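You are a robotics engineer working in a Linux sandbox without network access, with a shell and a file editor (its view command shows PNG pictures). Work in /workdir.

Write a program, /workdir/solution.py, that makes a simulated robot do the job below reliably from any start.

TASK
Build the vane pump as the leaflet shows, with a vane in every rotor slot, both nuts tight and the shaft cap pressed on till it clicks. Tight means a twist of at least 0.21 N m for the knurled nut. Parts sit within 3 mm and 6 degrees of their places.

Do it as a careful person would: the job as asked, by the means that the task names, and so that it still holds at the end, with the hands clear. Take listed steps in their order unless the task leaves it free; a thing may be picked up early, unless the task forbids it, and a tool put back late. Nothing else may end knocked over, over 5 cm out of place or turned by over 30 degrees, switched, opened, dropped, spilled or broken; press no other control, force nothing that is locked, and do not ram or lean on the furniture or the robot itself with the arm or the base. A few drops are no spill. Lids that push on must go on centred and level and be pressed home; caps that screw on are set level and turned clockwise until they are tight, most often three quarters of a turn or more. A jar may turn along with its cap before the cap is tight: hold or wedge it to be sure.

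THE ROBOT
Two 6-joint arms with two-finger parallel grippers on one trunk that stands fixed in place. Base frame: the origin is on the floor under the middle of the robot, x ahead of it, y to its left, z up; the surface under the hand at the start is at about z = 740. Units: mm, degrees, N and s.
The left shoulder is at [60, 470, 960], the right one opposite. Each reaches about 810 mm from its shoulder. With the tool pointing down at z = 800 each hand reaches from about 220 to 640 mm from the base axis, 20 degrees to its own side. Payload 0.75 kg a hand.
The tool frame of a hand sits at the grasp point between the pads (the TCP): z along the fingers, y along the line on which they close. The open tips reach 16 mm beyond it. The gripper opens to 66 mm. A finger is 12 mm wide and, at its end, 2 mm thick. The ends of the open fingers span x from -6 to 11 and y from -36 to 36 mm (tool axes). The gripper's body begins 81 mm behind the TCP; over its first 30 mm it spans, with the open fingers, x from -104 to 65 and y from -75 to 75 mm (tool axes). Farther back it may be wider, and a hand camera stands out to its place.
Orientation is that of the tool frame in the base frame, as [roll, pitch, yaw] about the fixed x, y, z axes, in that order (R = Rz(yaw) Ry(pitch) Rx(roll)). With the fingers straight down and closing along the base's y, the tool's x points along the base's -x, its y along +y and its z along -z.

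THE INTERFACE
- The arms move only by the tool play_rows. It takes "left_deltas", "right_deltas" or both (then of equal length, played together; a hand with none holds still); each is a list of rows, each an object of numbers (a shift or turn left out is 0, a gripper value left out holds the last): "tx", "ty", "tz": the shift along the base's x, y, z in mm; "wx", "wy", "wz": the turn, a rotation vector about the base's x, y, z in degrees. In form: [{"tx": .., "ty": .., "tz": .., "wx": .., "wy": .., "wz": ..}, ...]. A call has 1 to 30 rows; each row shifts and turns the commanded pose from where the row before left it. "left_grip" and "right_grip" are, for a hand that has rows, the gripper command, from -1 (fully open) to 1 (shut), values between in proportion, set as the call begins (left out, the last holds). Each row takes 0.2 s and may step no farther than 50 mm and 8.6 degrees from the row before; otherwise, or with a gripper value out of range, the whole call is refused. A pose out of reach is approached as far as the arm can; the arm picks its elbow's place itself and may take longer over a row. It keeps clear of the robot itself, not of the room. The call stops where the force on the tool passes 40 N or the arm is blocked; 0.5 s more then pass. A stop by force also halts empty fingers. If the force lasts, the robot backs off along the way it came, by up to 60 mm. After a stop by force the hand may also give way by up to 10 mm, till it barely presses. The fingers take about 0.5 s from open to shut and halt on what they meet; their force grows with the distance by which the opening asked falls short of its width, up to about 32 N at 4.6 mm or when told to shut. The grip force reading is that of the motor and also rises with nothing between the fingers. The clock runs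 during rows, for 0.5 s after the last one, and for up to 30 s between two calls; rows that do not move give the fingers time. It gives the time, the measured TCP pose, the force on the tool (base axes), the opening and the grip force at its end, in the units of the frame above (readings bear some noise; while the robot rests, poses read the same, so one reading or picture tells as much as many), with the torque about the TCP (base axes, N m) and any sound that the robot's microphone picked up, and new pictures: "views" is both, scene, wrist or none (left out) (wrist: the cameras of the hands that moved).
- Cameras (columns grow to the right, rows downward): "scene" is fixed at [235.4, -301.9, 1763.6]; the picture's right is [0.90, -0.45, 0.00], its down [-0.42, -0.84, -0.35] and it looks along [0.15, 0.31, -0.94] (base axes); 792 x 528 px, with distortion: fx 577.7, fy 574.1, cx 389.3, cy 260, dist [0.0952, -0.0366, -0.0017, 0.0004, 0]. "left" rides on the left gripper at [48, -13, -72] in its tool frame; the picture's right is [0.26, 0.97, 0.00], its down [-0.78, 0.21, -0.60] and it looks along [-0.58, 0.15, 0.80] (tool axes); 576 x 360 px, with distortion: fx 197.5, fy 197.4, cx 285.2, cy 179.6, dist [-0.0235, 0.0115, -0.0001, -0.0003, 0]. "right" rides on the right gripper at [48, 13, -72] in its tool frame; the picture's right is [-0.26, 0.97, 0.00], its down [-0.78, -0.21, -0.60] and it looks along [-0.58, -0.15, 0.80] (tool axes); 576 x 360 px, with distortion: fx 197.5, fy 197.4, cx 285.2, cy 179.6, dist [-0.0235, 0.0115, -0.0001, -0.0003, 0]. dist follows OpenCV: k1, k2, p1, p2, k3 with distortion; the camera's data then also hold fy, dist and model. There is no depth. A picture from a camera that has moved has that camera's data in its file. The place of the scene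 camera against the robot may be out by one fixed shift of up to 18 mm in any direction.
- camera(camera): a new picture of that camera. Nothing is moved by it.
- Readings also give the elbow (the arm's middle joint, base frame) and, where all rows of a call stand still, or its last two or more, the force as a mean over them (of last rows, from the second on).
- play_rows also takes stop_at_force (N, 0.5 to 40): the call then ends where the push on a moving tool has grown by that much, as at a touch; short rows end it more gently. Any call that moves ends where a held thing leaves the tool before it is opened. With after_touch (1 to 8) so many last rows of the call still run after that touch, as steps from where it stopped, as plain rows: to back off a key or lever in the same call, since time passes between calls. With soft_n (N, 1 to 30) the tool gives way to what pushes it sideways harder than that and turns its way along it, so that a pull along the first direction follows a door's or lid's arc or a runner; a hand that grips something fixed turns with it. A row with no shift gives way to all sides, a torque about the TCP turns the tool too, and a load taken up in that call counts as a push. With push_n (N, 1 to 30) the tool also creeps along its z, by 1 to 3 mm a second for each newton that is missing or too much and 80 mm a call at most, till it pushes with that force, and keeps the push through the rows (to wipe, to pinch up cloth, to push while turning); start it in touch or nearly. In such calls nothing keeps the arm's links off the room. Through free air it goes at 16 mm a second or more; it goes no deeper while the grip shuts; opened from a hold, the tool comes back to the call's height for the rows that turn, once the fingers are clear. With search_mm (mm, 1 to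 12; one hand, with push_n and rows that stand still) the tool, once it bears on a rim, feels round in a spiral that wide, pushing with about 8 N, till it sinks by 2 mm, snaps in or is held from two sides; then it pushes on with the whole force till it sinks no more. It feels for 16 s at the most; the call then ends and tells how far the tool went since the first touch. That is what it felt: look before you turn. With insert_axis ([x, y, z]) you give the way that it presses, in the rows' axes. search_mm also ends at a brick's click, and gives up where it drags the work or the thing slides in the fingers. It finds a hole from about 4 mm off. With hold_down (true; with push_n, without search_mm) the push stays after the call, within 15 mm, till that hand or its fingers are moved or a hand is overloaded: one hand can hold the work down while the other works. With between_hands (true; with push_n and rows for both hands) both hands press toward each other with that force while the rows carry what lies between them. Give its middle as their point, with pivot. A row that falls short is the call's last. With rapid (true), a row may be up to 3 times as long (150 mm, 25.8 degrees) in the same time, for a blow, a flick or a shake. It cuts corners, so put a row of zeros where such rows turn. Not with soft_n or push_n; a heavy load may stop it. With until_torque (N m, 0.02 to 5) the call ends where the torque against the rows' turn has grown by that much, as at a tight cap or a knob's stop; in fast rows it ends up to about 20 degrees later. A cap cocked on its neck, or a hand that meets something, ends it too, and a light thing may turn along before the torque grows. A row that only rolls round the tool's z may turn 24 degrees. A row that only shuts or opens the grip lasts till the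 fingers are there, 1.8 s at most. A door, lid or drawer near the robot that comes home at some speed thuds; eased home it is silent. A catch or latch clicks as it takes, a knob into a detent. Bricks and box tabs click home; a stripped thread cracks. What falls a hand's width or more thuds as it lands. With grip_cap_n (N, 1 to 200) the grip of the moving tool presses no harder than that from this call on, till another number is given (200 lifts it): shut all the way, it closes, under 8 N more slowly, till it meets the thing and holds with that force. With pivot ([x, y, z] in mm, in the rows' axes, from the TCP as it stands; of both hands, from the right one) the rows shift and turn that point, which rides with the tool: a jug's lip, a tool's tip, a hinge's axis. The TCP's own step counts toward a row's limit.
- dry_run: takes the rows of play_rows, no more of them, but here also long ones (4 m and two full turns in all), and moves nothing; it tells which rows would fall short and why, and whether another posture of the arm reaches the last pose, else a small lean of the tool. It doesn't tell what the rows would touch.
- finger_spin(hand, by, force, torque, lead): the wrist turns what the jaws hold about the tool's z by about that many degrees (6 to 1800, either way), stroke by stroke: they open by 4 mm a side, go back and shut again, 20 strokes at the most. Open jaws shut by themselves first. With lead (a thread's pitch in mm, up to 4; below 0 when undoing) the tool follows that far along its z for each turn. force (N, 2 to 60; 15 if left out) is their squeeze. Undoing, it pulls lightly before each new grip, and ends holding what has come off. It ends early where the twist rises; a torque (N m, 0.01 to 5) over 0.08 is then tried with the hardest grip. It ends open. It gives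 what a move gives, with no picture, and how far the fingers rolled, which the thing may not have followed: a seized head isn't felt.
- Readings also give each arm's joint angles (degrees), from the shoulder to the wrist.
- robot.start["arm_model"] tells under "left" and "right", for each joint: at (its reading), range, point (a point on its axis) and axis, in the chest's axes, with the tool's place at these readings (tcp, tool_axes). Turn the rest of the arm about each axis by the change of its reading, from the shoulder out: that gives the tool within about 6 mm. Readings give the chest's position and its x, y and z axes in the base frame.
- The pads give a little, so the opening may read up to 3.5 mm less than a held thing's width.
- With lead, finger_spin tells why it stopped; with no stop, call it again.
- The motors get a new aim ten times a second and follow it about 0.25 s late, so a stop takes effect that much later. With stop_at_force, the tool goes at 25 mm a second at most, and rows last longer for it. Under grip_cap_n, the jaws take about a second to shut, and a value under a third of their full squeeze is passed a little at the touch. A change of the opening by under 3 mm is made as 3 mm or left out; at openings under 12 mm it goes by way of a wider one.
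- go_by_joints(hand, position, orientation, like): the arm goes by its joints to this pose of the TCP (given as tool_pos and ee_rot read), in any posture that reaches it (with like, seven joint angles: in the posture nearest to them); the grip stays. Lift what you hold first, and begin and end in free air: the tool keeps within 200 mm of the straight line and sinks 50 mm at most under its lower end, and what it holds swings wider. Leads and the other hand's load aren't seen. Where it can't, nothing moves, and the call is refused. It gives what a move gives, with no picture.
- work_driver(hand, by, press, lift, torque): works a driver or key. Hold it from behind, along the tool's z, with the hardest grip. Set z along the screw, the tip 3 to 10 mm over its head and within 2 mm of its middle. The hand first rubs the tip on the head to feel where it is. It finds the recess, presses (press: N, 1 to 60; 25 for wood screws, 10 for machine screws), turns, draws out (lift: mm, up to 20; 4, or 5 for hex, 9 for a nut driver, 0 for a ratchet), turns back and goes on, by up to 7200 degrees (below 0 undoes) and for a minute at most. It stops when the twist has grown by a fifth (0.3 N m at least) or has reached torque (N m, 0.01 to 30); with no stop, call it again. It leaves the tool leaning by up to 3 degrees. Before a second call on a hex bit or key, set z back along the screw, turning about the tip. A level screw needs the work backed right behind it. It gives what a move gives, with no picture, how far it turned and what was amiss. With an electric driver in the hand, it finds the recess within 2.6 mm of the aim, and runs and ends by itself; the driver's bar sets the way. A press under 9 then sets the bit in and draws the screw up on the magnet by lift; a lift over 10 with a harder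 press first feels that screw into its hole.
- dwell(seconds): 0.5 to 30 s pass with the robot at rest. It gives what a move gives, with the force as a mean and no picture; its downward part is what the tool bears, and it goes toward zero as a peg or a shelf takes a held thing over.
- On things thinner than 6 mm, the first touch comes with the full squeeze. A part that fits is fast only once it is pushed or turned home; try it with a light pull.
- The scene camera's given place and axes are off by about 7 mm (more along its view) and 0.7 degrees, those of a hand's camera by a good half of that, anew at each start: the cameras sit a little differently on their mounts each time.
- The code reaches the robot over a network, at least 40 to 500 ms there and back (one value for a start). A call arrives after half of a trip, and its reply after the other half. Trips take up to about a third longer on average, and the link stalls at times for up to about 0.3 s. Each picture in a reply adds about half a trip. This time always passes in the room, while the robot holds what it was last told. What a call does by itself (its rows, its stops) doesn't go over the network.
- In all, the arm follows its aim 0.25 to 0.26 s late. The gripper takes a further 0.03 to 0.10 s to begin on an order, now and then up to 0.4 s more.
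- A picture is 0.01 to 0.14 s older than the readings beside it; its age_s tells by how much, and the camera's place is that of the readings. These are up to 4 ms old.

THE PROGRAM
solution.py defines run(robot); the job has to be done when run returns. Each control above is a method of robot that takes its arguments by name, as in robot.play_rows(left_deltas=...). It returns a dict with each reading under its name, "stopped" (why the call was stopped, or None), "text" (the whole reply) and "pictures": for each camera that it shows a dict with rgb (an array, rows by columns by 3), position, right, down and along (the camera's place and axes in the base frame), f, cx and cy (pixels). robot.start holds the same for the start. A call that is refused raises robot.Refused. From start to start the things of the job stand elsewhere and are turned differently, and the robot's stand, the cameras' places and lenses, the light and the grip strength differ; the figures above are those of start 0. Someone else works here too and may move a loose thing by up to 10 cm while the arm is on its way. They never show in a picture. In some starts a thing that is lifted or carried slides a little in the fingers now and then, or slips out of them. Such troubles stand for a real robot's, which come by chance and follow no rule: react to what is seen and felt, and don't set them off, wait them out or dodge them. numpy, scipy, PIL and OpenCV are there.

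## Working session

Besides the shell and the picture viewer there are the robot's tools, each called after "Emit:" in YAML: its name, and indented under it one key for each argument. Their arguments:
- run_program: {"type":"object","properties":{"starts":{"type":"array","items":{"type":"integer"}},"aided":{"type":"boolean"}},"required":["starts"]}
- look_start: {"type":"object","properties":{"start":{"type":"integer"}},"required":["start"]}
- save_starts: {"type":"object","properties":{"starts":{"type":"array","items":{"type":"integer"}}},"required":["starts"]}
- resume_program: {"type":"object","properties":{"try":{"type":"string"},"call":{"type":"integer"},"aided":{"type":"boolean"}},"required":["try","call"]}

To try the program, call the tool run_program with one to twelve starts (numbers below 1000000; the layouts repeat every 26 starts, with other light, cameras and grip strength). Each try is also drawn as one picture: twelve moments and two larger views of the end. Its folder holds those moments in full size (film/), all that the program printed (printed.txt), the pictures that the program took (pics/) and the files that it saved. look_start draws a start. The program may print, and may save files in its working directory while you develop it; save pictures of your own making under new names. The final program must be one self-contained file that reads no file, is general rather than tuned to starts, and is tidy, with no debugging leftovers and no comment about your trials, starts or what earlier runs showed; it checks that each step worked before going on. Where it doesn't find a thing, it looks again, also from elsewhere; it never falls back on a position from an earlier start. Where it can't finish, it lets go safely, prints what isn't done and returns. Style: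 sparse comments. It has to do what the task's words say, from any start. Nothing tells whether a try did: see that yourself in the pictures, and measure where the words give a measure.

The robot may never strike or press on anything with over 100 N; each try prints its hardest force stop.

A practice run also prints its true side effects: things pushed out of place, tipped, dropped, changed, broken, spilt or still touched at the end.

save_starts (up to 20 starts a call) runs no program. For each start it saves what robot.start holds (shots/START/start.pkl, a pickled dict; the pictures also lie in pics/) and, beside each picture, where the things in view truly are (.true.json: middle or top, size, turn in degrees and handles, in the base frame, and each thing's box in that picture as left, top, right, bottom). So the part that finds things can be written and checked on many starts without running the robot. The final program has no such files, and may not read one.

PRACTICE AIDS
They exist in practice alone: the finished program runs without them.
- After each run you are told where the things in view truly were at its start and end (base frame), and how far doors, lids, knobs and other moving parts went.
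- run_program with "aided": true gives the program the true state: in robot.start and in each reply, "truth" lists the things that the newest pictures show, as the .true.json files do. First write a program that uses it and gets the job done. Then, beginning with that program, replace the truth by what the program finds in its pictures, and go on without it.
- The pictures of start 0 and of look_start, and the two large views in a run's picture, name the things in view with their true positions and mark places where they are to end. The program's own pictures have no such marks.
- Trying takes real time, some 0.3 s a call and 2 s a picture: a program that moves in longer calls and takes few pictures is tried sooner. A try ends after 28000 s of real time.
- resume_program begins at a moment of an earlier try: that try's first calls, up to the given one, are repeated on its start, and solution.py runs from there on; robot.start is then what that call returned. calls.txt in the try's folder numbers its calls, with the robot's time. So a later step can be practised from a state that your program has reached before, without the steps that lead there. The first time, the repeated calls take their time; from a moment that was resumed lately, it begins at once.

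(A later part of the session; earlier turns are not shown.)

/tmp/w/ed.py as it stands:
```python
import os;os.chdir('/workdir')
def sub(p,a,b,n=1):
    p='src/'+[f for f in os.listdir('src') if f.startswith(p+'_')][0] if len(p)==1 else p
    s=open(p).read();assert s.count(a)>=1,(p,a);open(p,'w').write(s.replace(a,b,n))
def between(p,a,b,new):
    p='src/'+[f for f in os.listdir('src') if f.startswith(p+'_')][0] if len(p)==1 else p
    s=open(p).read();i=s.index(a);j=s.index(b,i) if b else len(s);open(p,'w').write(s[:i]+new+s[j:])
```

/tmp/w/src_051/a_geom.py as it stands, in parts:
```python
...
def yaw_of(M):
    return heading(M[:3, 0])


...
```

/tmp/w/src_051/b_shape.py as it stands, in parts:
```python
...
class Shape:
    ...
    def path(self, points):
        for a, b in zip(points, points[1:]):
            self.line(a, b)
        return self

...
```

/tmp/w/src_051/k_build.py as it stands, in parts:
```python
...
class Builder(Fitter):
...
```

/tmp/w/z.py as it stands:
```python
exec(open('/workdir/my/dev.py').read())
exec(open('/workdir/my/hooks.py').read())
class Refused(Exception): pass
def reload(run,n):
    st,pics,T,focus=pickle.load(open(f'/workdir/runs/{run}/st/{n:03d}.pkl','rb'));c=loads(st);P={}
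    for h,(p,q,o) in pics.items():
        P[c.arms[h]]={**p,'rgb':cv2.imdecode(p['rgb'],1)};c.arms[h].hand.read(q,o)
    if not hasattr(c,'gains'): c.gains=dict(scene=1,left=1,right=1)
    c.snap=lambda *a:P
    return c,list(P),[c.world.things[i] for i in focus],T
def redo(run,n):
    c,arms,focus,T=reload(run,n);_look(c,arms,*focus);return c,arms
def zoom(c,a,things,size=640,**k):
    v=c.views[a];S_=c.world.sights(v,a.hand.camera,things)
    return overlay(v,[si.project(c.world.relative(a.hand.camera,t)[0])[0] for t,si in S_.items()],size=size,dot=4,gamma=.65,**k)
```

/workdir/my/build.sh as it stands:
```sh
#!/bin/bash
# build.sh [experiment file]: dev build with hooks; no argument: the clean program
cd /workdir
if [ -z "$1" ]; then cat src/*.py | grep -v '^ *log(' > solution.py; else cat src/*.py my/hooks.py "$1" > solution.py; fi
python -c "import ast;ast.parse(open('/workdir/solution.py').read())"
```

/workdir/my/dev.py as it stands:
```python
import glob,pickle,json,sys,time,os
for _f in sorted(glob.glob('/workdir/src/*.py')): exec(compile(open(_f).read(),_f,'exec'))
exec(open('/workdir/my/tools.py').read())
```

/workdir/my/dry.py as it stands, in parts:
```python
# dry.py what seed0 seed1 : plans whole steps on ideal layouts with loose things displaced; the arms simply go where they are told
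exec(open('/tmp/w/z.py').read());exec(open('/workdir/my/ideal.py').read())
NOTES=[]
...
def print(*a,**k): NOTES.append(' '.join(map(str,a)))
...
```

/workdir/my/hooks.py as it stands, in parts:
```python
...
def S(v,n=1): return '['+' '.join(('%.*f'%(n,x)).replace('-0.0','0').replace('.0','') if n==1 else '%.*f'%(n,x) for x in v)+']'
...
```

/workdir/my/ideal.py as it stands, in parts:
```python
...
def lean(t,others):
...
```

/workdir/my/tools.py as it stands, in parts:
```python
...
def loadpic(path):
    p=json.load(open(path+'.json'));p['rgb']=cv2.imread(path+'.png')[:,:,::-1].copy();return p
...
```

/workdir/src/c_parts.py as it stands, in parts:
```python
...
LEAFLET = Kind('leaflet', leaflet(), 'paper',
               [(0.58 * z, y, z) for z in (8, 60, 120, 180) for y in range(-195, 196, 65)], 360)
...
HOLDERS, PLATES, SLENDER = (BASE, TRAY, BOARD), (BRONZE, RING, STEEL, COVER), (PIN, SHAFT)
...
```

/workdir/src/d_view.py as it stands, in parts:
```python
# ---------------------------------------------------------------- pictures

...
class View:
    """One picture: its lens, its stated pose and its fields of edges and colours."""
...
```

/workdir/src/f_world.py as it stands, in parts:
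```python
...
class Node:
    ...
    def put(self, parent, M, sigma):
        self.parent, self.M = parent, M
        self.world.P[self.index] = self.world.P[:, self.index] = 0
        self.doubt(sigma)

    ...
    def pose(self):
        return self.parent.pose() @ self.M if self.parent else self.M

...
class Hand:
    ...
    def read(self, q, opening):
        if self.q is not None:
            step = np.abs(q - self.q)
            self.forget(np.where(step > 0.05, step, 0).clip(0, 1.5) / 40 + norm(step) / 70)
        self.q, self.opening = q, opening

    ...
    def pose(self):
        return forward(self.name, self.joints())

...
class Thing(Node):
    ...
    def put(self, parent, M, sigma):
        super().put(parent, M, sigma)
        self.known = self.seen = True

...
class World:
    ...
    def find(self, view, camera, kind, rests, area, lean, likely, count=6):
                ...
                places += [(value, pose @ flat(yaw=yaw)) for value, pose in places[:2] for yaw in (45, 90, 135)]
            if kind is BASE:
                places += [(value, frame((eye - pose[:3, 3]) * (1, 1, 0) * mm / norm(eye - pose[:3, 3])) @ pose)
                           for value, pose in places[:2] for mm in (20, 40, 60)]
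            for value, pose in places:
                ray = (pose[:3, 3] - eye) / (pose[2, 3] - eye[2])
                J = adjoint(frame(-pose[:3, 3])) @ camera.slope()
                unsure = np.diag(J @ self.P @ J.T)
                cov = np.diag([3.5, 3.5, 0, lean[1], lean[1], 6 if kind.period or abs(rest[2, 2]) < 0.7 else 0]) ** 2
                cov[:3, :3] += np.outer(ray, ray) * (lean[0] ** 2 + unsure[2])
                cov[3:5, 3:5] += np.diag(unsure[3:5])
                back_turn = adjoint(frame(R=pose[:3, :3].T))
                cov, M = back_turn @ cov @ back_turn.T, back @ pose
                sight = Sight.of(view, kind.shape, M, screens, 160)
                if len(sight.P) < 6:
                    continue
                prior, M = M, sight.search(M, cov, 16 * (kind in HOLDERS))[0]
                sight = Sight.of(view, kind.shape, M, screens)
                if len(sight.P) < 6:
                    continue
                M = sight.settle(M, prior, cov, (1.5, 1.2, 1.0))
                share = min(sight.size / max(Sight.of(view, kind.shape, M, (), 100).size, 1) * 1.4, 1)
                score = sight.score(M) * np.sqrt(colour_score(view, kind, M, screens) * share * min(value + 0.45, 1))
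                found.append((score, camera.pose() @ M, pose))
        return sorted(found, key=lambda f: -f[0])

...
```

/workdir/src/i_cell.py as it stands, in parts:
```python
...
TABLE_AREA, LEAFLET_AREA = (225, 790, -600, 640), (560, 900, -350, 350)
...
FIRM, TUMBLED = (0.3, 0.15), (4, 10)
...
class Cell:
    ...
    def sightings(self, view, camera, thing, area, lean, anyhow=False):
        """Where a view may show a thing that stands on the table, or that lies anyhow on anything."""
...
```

View /workdir/my/a.png

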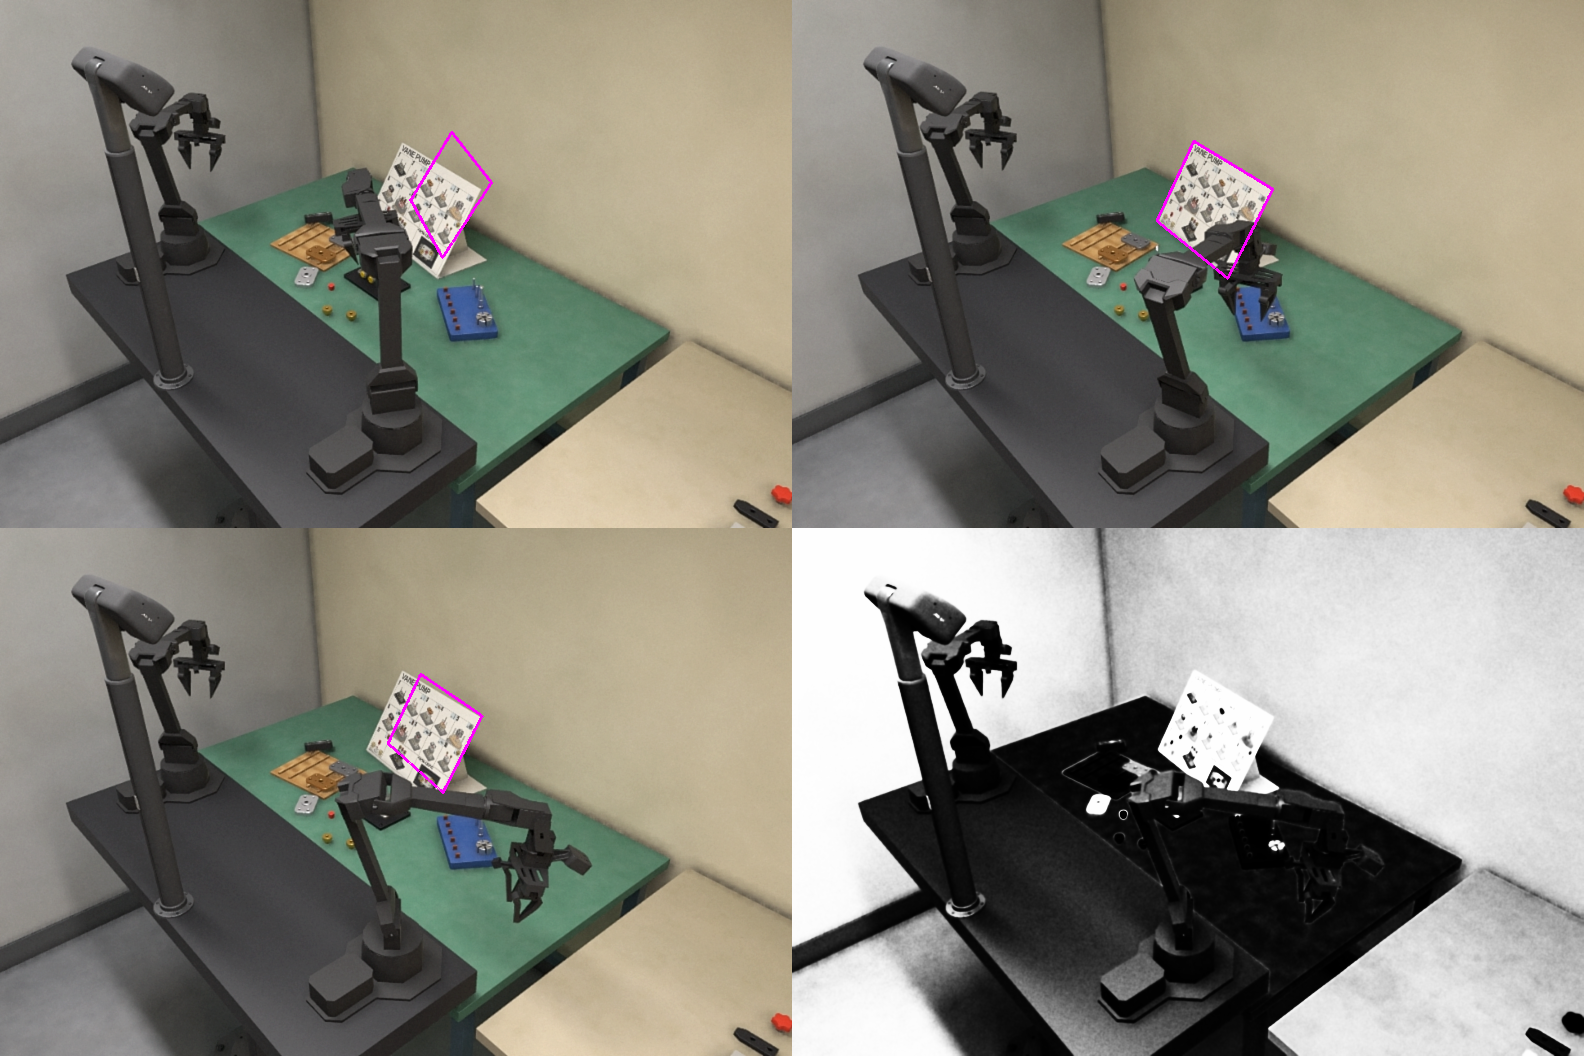

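```bash
cd /workdir; export OMP_NUM_THREADS=1; cat > /tmp/w/leaf.py <<'E'
exec(open('/tmp/w/z.py').read())
log=lambda *a:None
class Rob:
    Refused=Refused
    start=pickle.load(open('shots/2/start.pkl','rb'))
res=[]
t0=time.time()
for d in sorted(glob.glob('runs/04[69]_*')+glob.glob('runs/052_*')):
    R=d+'/pics/';s=int(d.split('start')[1])
    if not os.path.exists(R+'000_scene.png'): continue
    Rob.start['pictures']['scene']=loadpic(R+'000_scene');out=[]
    for f in sorted(glob.glob(R+'*scene.png'))[1:4]:
        if int(os.path.basename(f)[:3])>32: continue
        c=Builder(Rob);c.world.scene.put(None, View(Rob.start['pictures']['scene']).pose, (16, 16, 20, 0.7, 0.7, 0.7))
        v=View(loadpic(f[:-4]),c.gains['scene']);t=c.leaflet
        fs=c.sightings(v,c.world.scene,t,LEAFLET_AREA,FIRM)
        out.append('%.2f %s %.0f'%(fs[0][0],S(fs[0][1][:3,3],0),yaw_of(fs[0][1])) if fs else 'none')
    res.append((s%26,s,out))
for r in sorted(res): print(r[0],r[1],' | '.join(r[2]))
print(time.time()-t0)
E
python /tmp/w/leaf.py > /tmp/w/leaf0.txt
cat > /tmp/w/e2.py <<'E'
exec(open('/tmp/w/ed.py').read())
sub('f','''                cov = np.diag([3.5, 3.5, 0, lean[1], lean[1], 6 if kind.period or abs(rest[2, 2]) < 0.7 else 0]) ** 2
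''','''                across, yaw = (40, 10) if kind is LEAFLET else (3.5, 6 * bool(kind.period or abs(rest[2, 2]) < 0.7))
                cov = np.diag([across, across, 0, lean[1], lean[1], yaw]) ** 2
''')
sub('f','16 * (kind in HOLDERS))','16 * (not kind.holds))')
sub('f','''                found.append((score, camera.pose() @ M, pose))
''','''                if abs((camera.pose() @ M - pose)[2, 3]) < 45:
                    found.append((score, camera.pose() @ M, pose))
''')
E
python /tmp/w/e2.py; python /tmp/w/leaf.py > /tmp/w/leaf1.txt; paste -d'\n' /tmp/w/leaf0.txt /tmp/w/leaf1.txt
```

```text
0 1014 0.93 [724 39 768] -4
0 1014 0.94 [725 40 767] -3
1 1015 0.94 [666 171 762] -3 | 0.94 [666 171 762] -3 | 0.94 [666 171 762] -3
1 1015 0.95 [665 171 763] -3 | 0.95 [665 171 763] -3 | 0.92 [663 173 764] -2
2 158 0.27 [889 295 700] -27 | 0.55 [659 178 760] -8 | 0.41 [908 375 608] -13
2 158 0.82 [664 180 757] -8 | 0.56 [721 239 719] -7 | 0.74 [686 202 742] -7
2 1016 0.86 [660 193 747] -9 | 0.86 [660 194 747] -9 | 0.86 [660 194 747] -9
2 1016 0.88 [661 194 748] -9 | 0.88 [661 194 748] -9 | 0.88 [661 194 748] -9
2 1016 0.86 [660 193 747] -9 | 0.86 [660 194 747] -9 | 0.86 [660 194 747] -9
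2 1016 0.88 [661 194 748] -9 | 0.88 [662 194 748] -9 | 0.88 [661 194 748] -9
3 1017 0.94 [711 -29 747] 1
3 1017 0.94 [711 -29 747] 1
4 160 0.91 [660 -176 749] 2 | 0.92 [660 -176 749] 2 | 0.92 [660 -176 749] 2
4 160 0.92 [660 -175 749] 2 | 0.92 [660 -175 749] 2 | 0.92 [660 -175 749] 2
4 1018 0.95 [654 -157 767] 2
4 1018 0.95 [654 -157 767] 2
5 1019 0.84 [740 196 671] -8
5 1019 0.95 [662 139 763] -8
5 1019 0.84 [740 196 671] -8
5 1019 0.95 [662 139 763] -8
6 1020 0.94 [726 149 757] -1
6 1020 0.94 [726 150 757] -1
7 241 0.89 [674 -88 765] 1 | 0.89 [674 -89 765] 1
7 241 0.91 [675 -86 765] 1 | 0.91 [675 -86 765] 1
7 1021 0.89 [690 -82 761] 1
7 1021 0.89 [690 -82 761] 1
7 1021 0.89 [690 -82 761] 1
7 1021 0.90 [690 -82 761] 1
8 1022 0.95 [616 -28 759] -1
8 1022 0.95 [616 -28 759] -1
9 1023 0.36 [732 148 748] -11
9 1023 0.94 [619 66 765] -8
10 1024 0.95 [670 -144 752] -1
10 1024 0.95 [670 -144 752] -1
11 1025 0.94 [717 45 749] 3
11 1025 0.94 [717 45 749] 3
13 221 0.94 [671 144 749] -7 | 0.75 [696 178 736] -6 | 0.78 [685 163 742] -6
13 221 0.94 [673 145 749] -7 | 0.78 [751 252 707] -4 | 0.82 [669 142 750] -7
14 222 0.92 [708 -41 745] -0 | 0.92 [708 -41 745] -0 | 0.92 [708 -41 745] -0
14 222 0.92 [709 -40 745] -0 | 0.92 [709 -40 745] -0 | 0.92 [709 -40 745] -0
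15 223 0.92 [720 88 740] 1 | 0.93 [720 88 740] 1 | 0.92 [720 88 740] 1
15 223 0.93 [720 88 740] 1 | 0.93 [720 88 740] 1 | 0.93 [720 88 740] 1
16 224 0.95 [633 115 745] -4
16 224 0.95 [633 114 745] -4
17 225 0.96 [744 -5 760] 0
17 225 0.96 [744 -5 760] 0
17 251 0.91 [723 -24 747] 0 | 0.40 [717 -29 750] 0 | 0.45 [720 -27 749] 0
17 251 0.91 [724 -23 747] 0 | 0.45 [722 -25 747] 0 | 0.46 [722 -25 748] 0
18 18 0.92 [676 5 751] -5 | 0.93 [676 5 751] -5
18 18 0.93 [676 6 751] -5 | 0.93 [676 6 751] -5
18 226 0.96 [668 -10 757] -4
18 226 0.96 [668 -10 757] -4
19 227 0.93 [729 23 734] -1 | 0.93 [729 23 734] -1 | 0.93 [729 23 734] -1
19 227 0.93 [729 23 734] -1 | 0.93 [729 23 734] -1 | 0.93 [729 23 734] -1
20 228 0.96 [692 -125 763] -4
20 228 0.96 [692 -125 763] -4
21 21 0.90 [731 12 755] 2 | 0.42 [745 32 747] 3 | 0.41 [759 51 737] 5
21 21 0.92 [733 15 755] 2 | 0.44 [755 44 743] 4 | 0.48 [810 114 714] 7
21 229 0.95 [729 16 747] 3
21 229 0.95 [730 17 746] 3
22 230 0.83 [687 94 759] -3
22 230 0.94 [686 89 760] -2
23 231 0.94 [688 18 747] 1
23 231 0.94 [688 18 747] 1
23 257 0.86 [704 -8 756] 0 | 0.86 [704 -8 756] 0
23 257 0.92 [704 -12 755] 1 | 0.91 [704 -12 755] 1
24 232 0.94 [667 15 756] 6
24 232 0.94 [668 15 756] 6
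25 207 0.93 [683 -29 757] -7 | 0.66 [714 -3 735] -5 | 0.65 [711 -5 738] -5
25 207 0.93 [683 -29 757] -7 | 0.67 [714 -2 736] -5 | 0.65 [720 2 732] -5
25 233 0.95 [702 18 752] -5
25 233 0.95 [702 18 752] -5
25.44696354866028
47.67318272590637
```

```bash
cd /workdir; export OMP_NUM_THREADS=1; my/build.sh; awk 'length>120{print FILENAME": "FNR": "length}' solution.py; grep -nE "log\(|\bS\(|\bnm\(|true_of" solution.py | grep -v "np.log"; wc solution.py; python - <<'E'
import ast,builtins
src=open('/workdir/solution.py').read();t=ast.parse(src)
ns={};exec(src,ns)
names={n.id for n in ast.walk(t) if isinstance(n,ast.Name) and isinstance(n.ctx,ast.Load)}
stored={n.id for n in ast.walk(t) if isinstance(n,ast.Name) and isinstance(n.ctx,ast.Store)}|{a.arg for n in ast.walk(t) if isinstance(n,ast.arguments) for a in n.args+n.kwonlyargs+[x for x in (n.vararg,n.kwarg) if x]}|{n.name for n in ast.walk(t) if isinstance(n,(ast.FunctionDef,ast.ExceptHandler))}
print('undefined',names-stored-set(ns)-set(dir(builtins)))
attrs={n.attr for n in ast.walk(t) if isinstance(n,ast.Attribute)}
print('unused',[n.name for n in ast.walk(t) if isinstance(n,ast.FunctionDef) and n.name not in names|attrs and not n.name.startswith('__')],[k for k in ns if k.isupper() and k not in names])
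E
```

```text
438:# Colours as middle and spread of log(red / green), log(blue / green) and log(green).
483:    """log(red / green), log(blue / green) and log(green) of each pixel, and which pixels show the green table."""
  2776  17313 137306 solution.py
undefined set()
unused [] []
```

```bash
cd /workdir; cp solution.py /tmp/w/sol_053.py; cp -r src /tmp/w/src_053; cat src/k_build.py
```

```text
# ---------------------------------------------------------------- the pump, step by step

STROKES = range(-150, -20, 20)
NUT_SEAT, CAP_SEAT, PITCH, SLIP = 51.0, 62.0, 1.25, 840


class Builder(Fitter):
    def __init__(self, robot):
        super().__init__(robot)
        self.mishaps = (Trouble, robot.Refused, ArithmeticError, ValueError)
        self.slots, self.slipped, self.rolled = None, collections.Counter(), collections.Counter()
        self.seats = {thing: Seat(self.base, flat(*at), entries, end) for thing, at, entries, end in (
            (self.pins[0], (*DOWELS[0], -12), (12,), 3),
            (self.pins[1], (*DOWELS[1], -12), (12,), 3),
            (self.bronze, (0, 0, 0), (61, 44), 0),
            (self.shaft, (0, 0, -22), (30, 17, 13), 4),
            (self.rotor, (0, 0, 8), (64, 22), 0),
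            (self.ring, (0, 0, 8), (53, 36, 22), 0),
            (self.steel, (0, 0, 30), (42, 31, 14), 0),
            (self.cover, (0, 0, 38), (34, 23, 6), 0),
            (self.nuts[0], (*STUDS[0], STUD_TOP - 2), (2,), -1),
            (self.nuts[1], (*STUDS[1], STUD_TOP - 2), (2,), -1),
            (self.cap, (0, 0, CAP_SEAT), (10,), 4))}

    def clear_away(self, thing):
        """Moves a loose part that would be out of reach behind the built-up pump."""
        stack = Body([(Shape().block(48, 29, 15, 0, 70), self.base.pose())])
        if thing.known and min(self.pick_costs(arm, thing, thing.pose(), hold, stack).min() + hold.price
                               for arm in self.arms.values() for hold in thing.kind.holds if hold.suits(UPRIGHT)) > 3:
            self.lay_handy(thing, self.seats[thing], self.places(thing, self.seats[thing]), True)

    def fit_part(self, thing):
        self.fit(thing, self.seats[thing])

    def fit_pin(self, pin):
        """A pin that no hand can take to the far hole changes hands in the near one."""
        if pin is self.pins[0] and pin.parent is self.tray and self.plan(pin, self.seats[pin]).cost > EASY:
            self.fit(pin, self.seats[self.pins[1]])
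        self.fit_part(pin)

    def stroke(self, thing, axis, grips, angles, arms=None):
        """The easiest turn of a thing by the first of angles that suits: cost, arm, first grip, angle.

        grips are tool poses on the axis, by azimuth and tilt."""
        width, best = thing.kind.holds[0].width, (np.inf, None, None, 0)
        for arm in arms or self.arms.values():
            cost = pose_costs(arm.name, axis @ grips, 35 * UP, 0, self.room(thing), width + 14, width)
            cost += grips[..., 2, 0].clip(0)
            roll = inverse(arm.name, axis @ grips)[..., [3, 5]]
            for k, angle in enumerate(angles):
                steps = [int(np.sign(angle)) * n for n in range(int(abs(angle) / 10 + 0.9) + 1)]
                total = np.max([np.roll(cost, -n, 0) for n in steps], 0) + 0.15 * k
                jumps = np.abs(np.diff([np.roll(roll, -n, 0) for n in steps], axis=0))
                jumps = np.nan_to_num(jumps).max((0, -1), initial=0)
                total += np.where(jumps < 45, (jumps / 45) ** 2, np.inf)
                i = np.unravel_index(total.argmin(), total.shape)
                best = min(best, (total[i], arm, grips[i], angle), key=lambda b: b[0])
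        return best

    def wind(self, arm, axis, start, angle, free=False, step=8.0, **options):
        """Takes the tool from the pose start round a vertical axis."""
        n = int(abs(angle) / step) + 1
        turns = np.array([flat(yaw=angle * k / n) for k in range(1, n + 1)])
        path = inverse(arm.name, axis @ turns @ inv(axis) @ start)
        if np.isnan(path).any():
            raise Trouble(f'the {arm.name} hand cannot make the turn')
        return arm.follow(path, free, **options)

    def take_hold(self, axis, grip, angle, arm, width):
        """Brings the open fingers round a thing that is to be turned, and returns the hands that watch."""
        self.travel(arm, raised(axis.pose() @ grip, 26))
        poses = [axis.pose() @ flat(yaw=angle * k) @ grip for k in (0.5, 0, 1)]
        eyes = self.watch(arm, xf(axis.pose() @ grip, PINCH), poses)
        self.look([arm], self.base)
        arm.line(axis.pose() @ grip, 7, wait=2, **arm.fingers(width + 14))
        self.look([arm], self.base)
        arm.trim(axis.pose() @ grip, across=1.3, height=2)
        return eyes

    def rotor_yaw(self):
        return wrap(yaw_of(self.rotor.M), 60)

    def turn_rotor(self, yaw):
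        """Turns the rotor, by the top of its shaft, to a yaw within the play that both have."""
        axis, width, way = Seat(self.base, flat()), SHAFT.holds[0].width, np.sign(yaw - self.rotor_yaw())
        _, arm, grip, angle = self.stroke(self.shaft, axis.pose(), pinches(SWEEP, 60), [20 * way])
        if not arm:
            raise Trouble('no hand can turn the shaft')
        eyes = self.take_hold(axis, grip, angle, arm, width)
        arm.grip(0, 4)
        for _ in range(5 * arm.spans(width)):
            self.wind(arm, axis.pose(), arm.pose(), np.clip(yaw - self.rotor_yaw() + 2 * way, -7, 7))
            self.rotor.doubt((0.1, 0.1, 0, 0, 0, 4))
            self.look(eyes, self.base)
            log('   rotor %.1f' % self.rotor_yaw(), '%.2f' % self.rotor.score, true_of('slotted rotor', self.rotor.middle()))
            if (yaw - self.rotor_yaw()) * way < 1.5:
                self.wind(arm, axis.pose(), arm.pose(), -2.5 * way)
                break
        self.release(arm, width + 12)
        arm.line(raised(arm.pose(), 30), 8)

    def slot(self, k, yaw=0.0):
        """The seat of a vane, which may enter leaning so that the fingers miss the shaft and the studs."""
        R = rz(60 * k + yaw)
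        roomy = abs(wrap(yaw_of(self.rotor.M) + 60 * k, 180)) < 30
        ways = [(abs(side) / 15 + out / 35 + abs(spin) / 15 + 0.3 * (end > 13), R @ (side, out, spin), end)
                for side, out, spin in grid((0, 6, -6), (0, 7, 14, 21)[:3 + roomy], (0, 4, -4))
                for end in (13, 17.5) if end > 13 or not side and out < 8 * roomy + 1]
        return Seat(self.rotor, frame(R @ (16.6 if roomy else 16.1, 0, 0), R), (22,), 13, R @ (0.25, 0, 0), ways=ways)

    def share_slots(self):
        """Gives each vane the slot that it is most easily taken to."""
        costs = np.zeros((6, 6))
        for k in range(6):
            places = self.places(self.vanes[0], self.slot(k))
            costs[:, k] = [min(self.plan(vane, self.slot(k), places).cost, 4) for vane in self.vanes]
        log(costs.round(1))
        self.slots = dict(zip(self.vanes, linear_sum_assignment(costs)[1]))

    def handiest_yaw(self, vane):
        """The rotor's yaw at which the vane's slot is easiest to get at; None if the present one will do."""
        @functools.cache
        def cost(yaw):
            seat = self.slot(self.slots[vane], 0 if yaw is None else yaw - self.rotor_yaw())
            least = min(costs.min() + hold.price for (_, hold), costs in self.places(vane, seat).items())
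            return least + 0.6 * (yaw is not None)

        return min((None, 0, 7, -7), key=cost) if cost(None) > 2 else None

    def fit_vane(self, vane):
        if not self.slots:
            self.share_slots()
        yaw = self.handiest_yaw(vane)
        if yaw is not None:
            self.turn_rotor(yaw)
        self.fit(vane, self.slot(self.slots[vane]))

    def square_rotor(self, rotor):
        for _ in range(2):
            rotor.doubt((0.1, 0.1, 0, 0, 0, 2))
            self.look_at(rotor.middle(), 120, self.base)
            log('   rotor %.1f' % self.rotor_yaw(), true_of('slotted rotor', self.rotor.middle()))
            if abs(self.rotor_yaw()) < 3.5:
                return
            self.turn_rotor(0)

    def start_nut(self, nut):
        """Sets a nut on the tip of its stud and gives it the first turn."""
        arm, seat = self.fetch(nut, self.seats[nut])
        grips = np.array([[flat(yaw=a) @ inv(nut.M)] for a in SWEEP])
        _, _, grip, angle = self.stroke(nut, seat.pose(), grips, STROKES, [arm])
        if angle:
            seat = seat.turned(grip @ nut.M)
        eyes = self.line_up(arm, seat, [seat.pose() @ flat(yaw=angle * k) @ inv(nut.M) for k in (0.5, 1)])
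        self.lower(seat, eyes)
        self.wind(arm, seat.pose(), self.above(arm, seat, 0), angle, push=2)
        self.let_go(seat, eyes)

    def tighten(self, nut):
        """Runs a nut down its stud, stroke by stroke, until it is so tight that the fingers keep slipping on it."""
        axis, hold, firm = Seat(self.base, flat(*nut.M[:2, 3])), NUT.holds[0], -60 / (1 + self.rolled[nut])
        _, arm, grip, widest = self.stroke(nut, axis.pose(NUT_SEAT), pinches(SWEEP, hold.height + 0.5),
                                           [firm] if self.rolled[nut] else STROKES)
        if not arm:
            raise Trouble('no hand can turn the nut')
        log('stroke', arm.name, widest)
        eyes = self.take_hold(axis, raised(grip, nut.M[2, 3]), widest, arm, hold.width)
        easy, lead = [0.5] * 3, np.zeros(3)
        for k in range(int(3500 / -widest + SLIP / -firm) + 8):
            snug, pivot = self.slipped[nut] > 0 or nut.M[2, 3] < NUT_SEAT + 1, shifted(axis.pose(), lead)
            angle = max(widest, firm) if snug else widest
            reply = self.wind(arm, pivot, raised(pivot, nut.M[2, 3]) @ grip, angle,
                              push=2.0 * (nut.M[2, 3] > STUD_TOP - 3), wait=3, **arm.fingers(0))
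            if not arm.spans(hold.width):
                self.rolled[nut] += snug
                raise Trouble('the fingers have rolled off the nut')
            # On a tight nut the wrist bears more twist and trails its aim.
            short = delta(axis.pose() @ flat(yaw=angle) @ grip, arm.pose())[5]
            effort = short / 1.6 + reply[arm.name + '_moment'][2] / 0.2
            nut.M[2, 3] = max(nut.M[2, 3] + PITCH * angle / 360, NUT_SEAT)
            if nut.M[2, 3] > NUT_SEAT + 1.5:
                easy.append(effort)
            elif nut.M[2, 3] == NUT_SEAT or effort > np.median(easy) + 0.8:
                self.slipped[nut] -= angle
            log('   NUT', k, 'z %.1f' % nut.M[2, 3], 'o %.1f' % arm.hand.opening, 'short %.1f' % short, 'effort %.1f' % effort, self.slipped[nut], S(lead), S(reply[arm.name + '_force'], 0), true_of('knurled nut', nut.middle()))
            if self.slipped[nut] >= SLIP:
                break
            self.wind(arm, pivot, raised(pivot, nut.M[2, 3]) @ flat(yaw=angle) @ grip, -angle, wait=3,
                      **arm.fingers(hold.width + 14))
            miss = xf(arm.pose(), PINCH) - xf(axis.pose(nut.M[2, 3]) @ grip, PINCH)
            lead = np.clip(lead - 0.5 * miss, -5, 5)
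            if k % 4 == 1:
                self.gauge(nut, eyes)
        self.release(arm, hold.width + 14)
        arm.line(raised(arm.pose(), 40), 8)
        self.gauge(nut, eyes)
        if self.slipped[nut] < SLIP or nut.score < 0.35:
            raise Trouble('the nut is not tight')

    def gauge(self, nut, eyes):
        """Sees how far down its stud a nut is."""
        nut.doubt((0.1, 0.1, 0.9, 0.2, 0.2, 0))
        self.look(eyes, self.base)
        log('      seen %.1f' % nut.M[2, 3], '%.2f' % nut.score, true_of('knurled nut', nut.middle()))
        if nut.M[2, 3] > NUT_SEAT + 2:
            self.slipped[nut] = 0

    def fit_nut(self, nut):
        if nut.parent is not self.base or nut in self.begun:
            self.start_nut(nut)
        self.tighten(nut)

    def fit_cap(self, cap):
        """Sets the cap on the shaft and presses it down till it clicks."""
        if self.clicked and cap.parent is self.base and self.seats[cap].holds(cap):
            return
        arm, seat = self.fetch(cap, self.seats[cap])
        eyes = self.line_up(arm, seat)
        self.clicked = False
        self.lower(seat, eyes)
        for push in (5, 9, 13, 17, 22, 27):
            if not self.clicked:
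                self.see_load(eyes, self.base, jolt=3)
                log('   CAP', push, S(seat.offset(cap)))
                arm.line(self.above(arm, seat, 0), 2, free=False, push=push)
        self.let_go(seat, eyes)
        if not self.clicked:
            raise Trouble('the cap has not clicked')

    def steps(self):
        """The leaflet's steps: what each is called, what does it, and its part."""
        def fitting(*things):
            return [(f'fitting the {thing.kind.name}', self.fit_part, thing) for thing in things]

        return ([(f'fitting dowel pin {k + 1}', self.fit_pin, pin) for k, pin in enumerate(self.pins)]
                + fitting(self.bronze, self.shaft, self.rotor, self.ring)
                + [(f'fitting vane {k + 1}', self.fit_vane, vane) for k, vane in enumerate(self.vanes)]
                + [('squaring the rotor', self.square_rotor, self.rotor)]
                + fitting(self.steel, self.cover)
                + [(f'tightening nut {k + 1}', self.fit_nut, nut) for k, nut in enumerate(self.nuts)]
                + [('pressing the cap on', self.fit_cap, self.cap)])

    def do(self, name, step, thing):
        for attempt in range(6):
            try:
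                if attempt:
                    self.recover(thing)
                return step(thing)
            except Lost:
                raise
            except self.mishaps as trouble:
                log(traceback.format_exc()[-1500:]) if not isinstance(trouble, Trouble) else None
                print(f'{name}: {trouble}')
        raise Trouble(f'{name}: given up')

    def prepare(self):
        self.survey()
        for thing in (*self.nuts, self.cap, self.cover):
            self.do(f'moving the {thing.kind.name}', self.clear_away, thing)

    def withdraw(self):
        for arm in self.arms.values():
            try:
                self.free_hand(arm)
                self.go_home(arm)
            except self.mishaps as trouble:
                print(trouble)


def run(robot):
    builder = Builder(robot)
    steps = builder.steps()
    try:
        builder.prepare()
        while steps:
            builder.do(*steps[0])
            steps.pop(0)
    except builder.mishaps as trouble:
        print(trouble)
    builder.withdraw()
    print('Not done: ' + ', '.join(name for name, _, _ in steps) if steps else 'The pump is built.')
```

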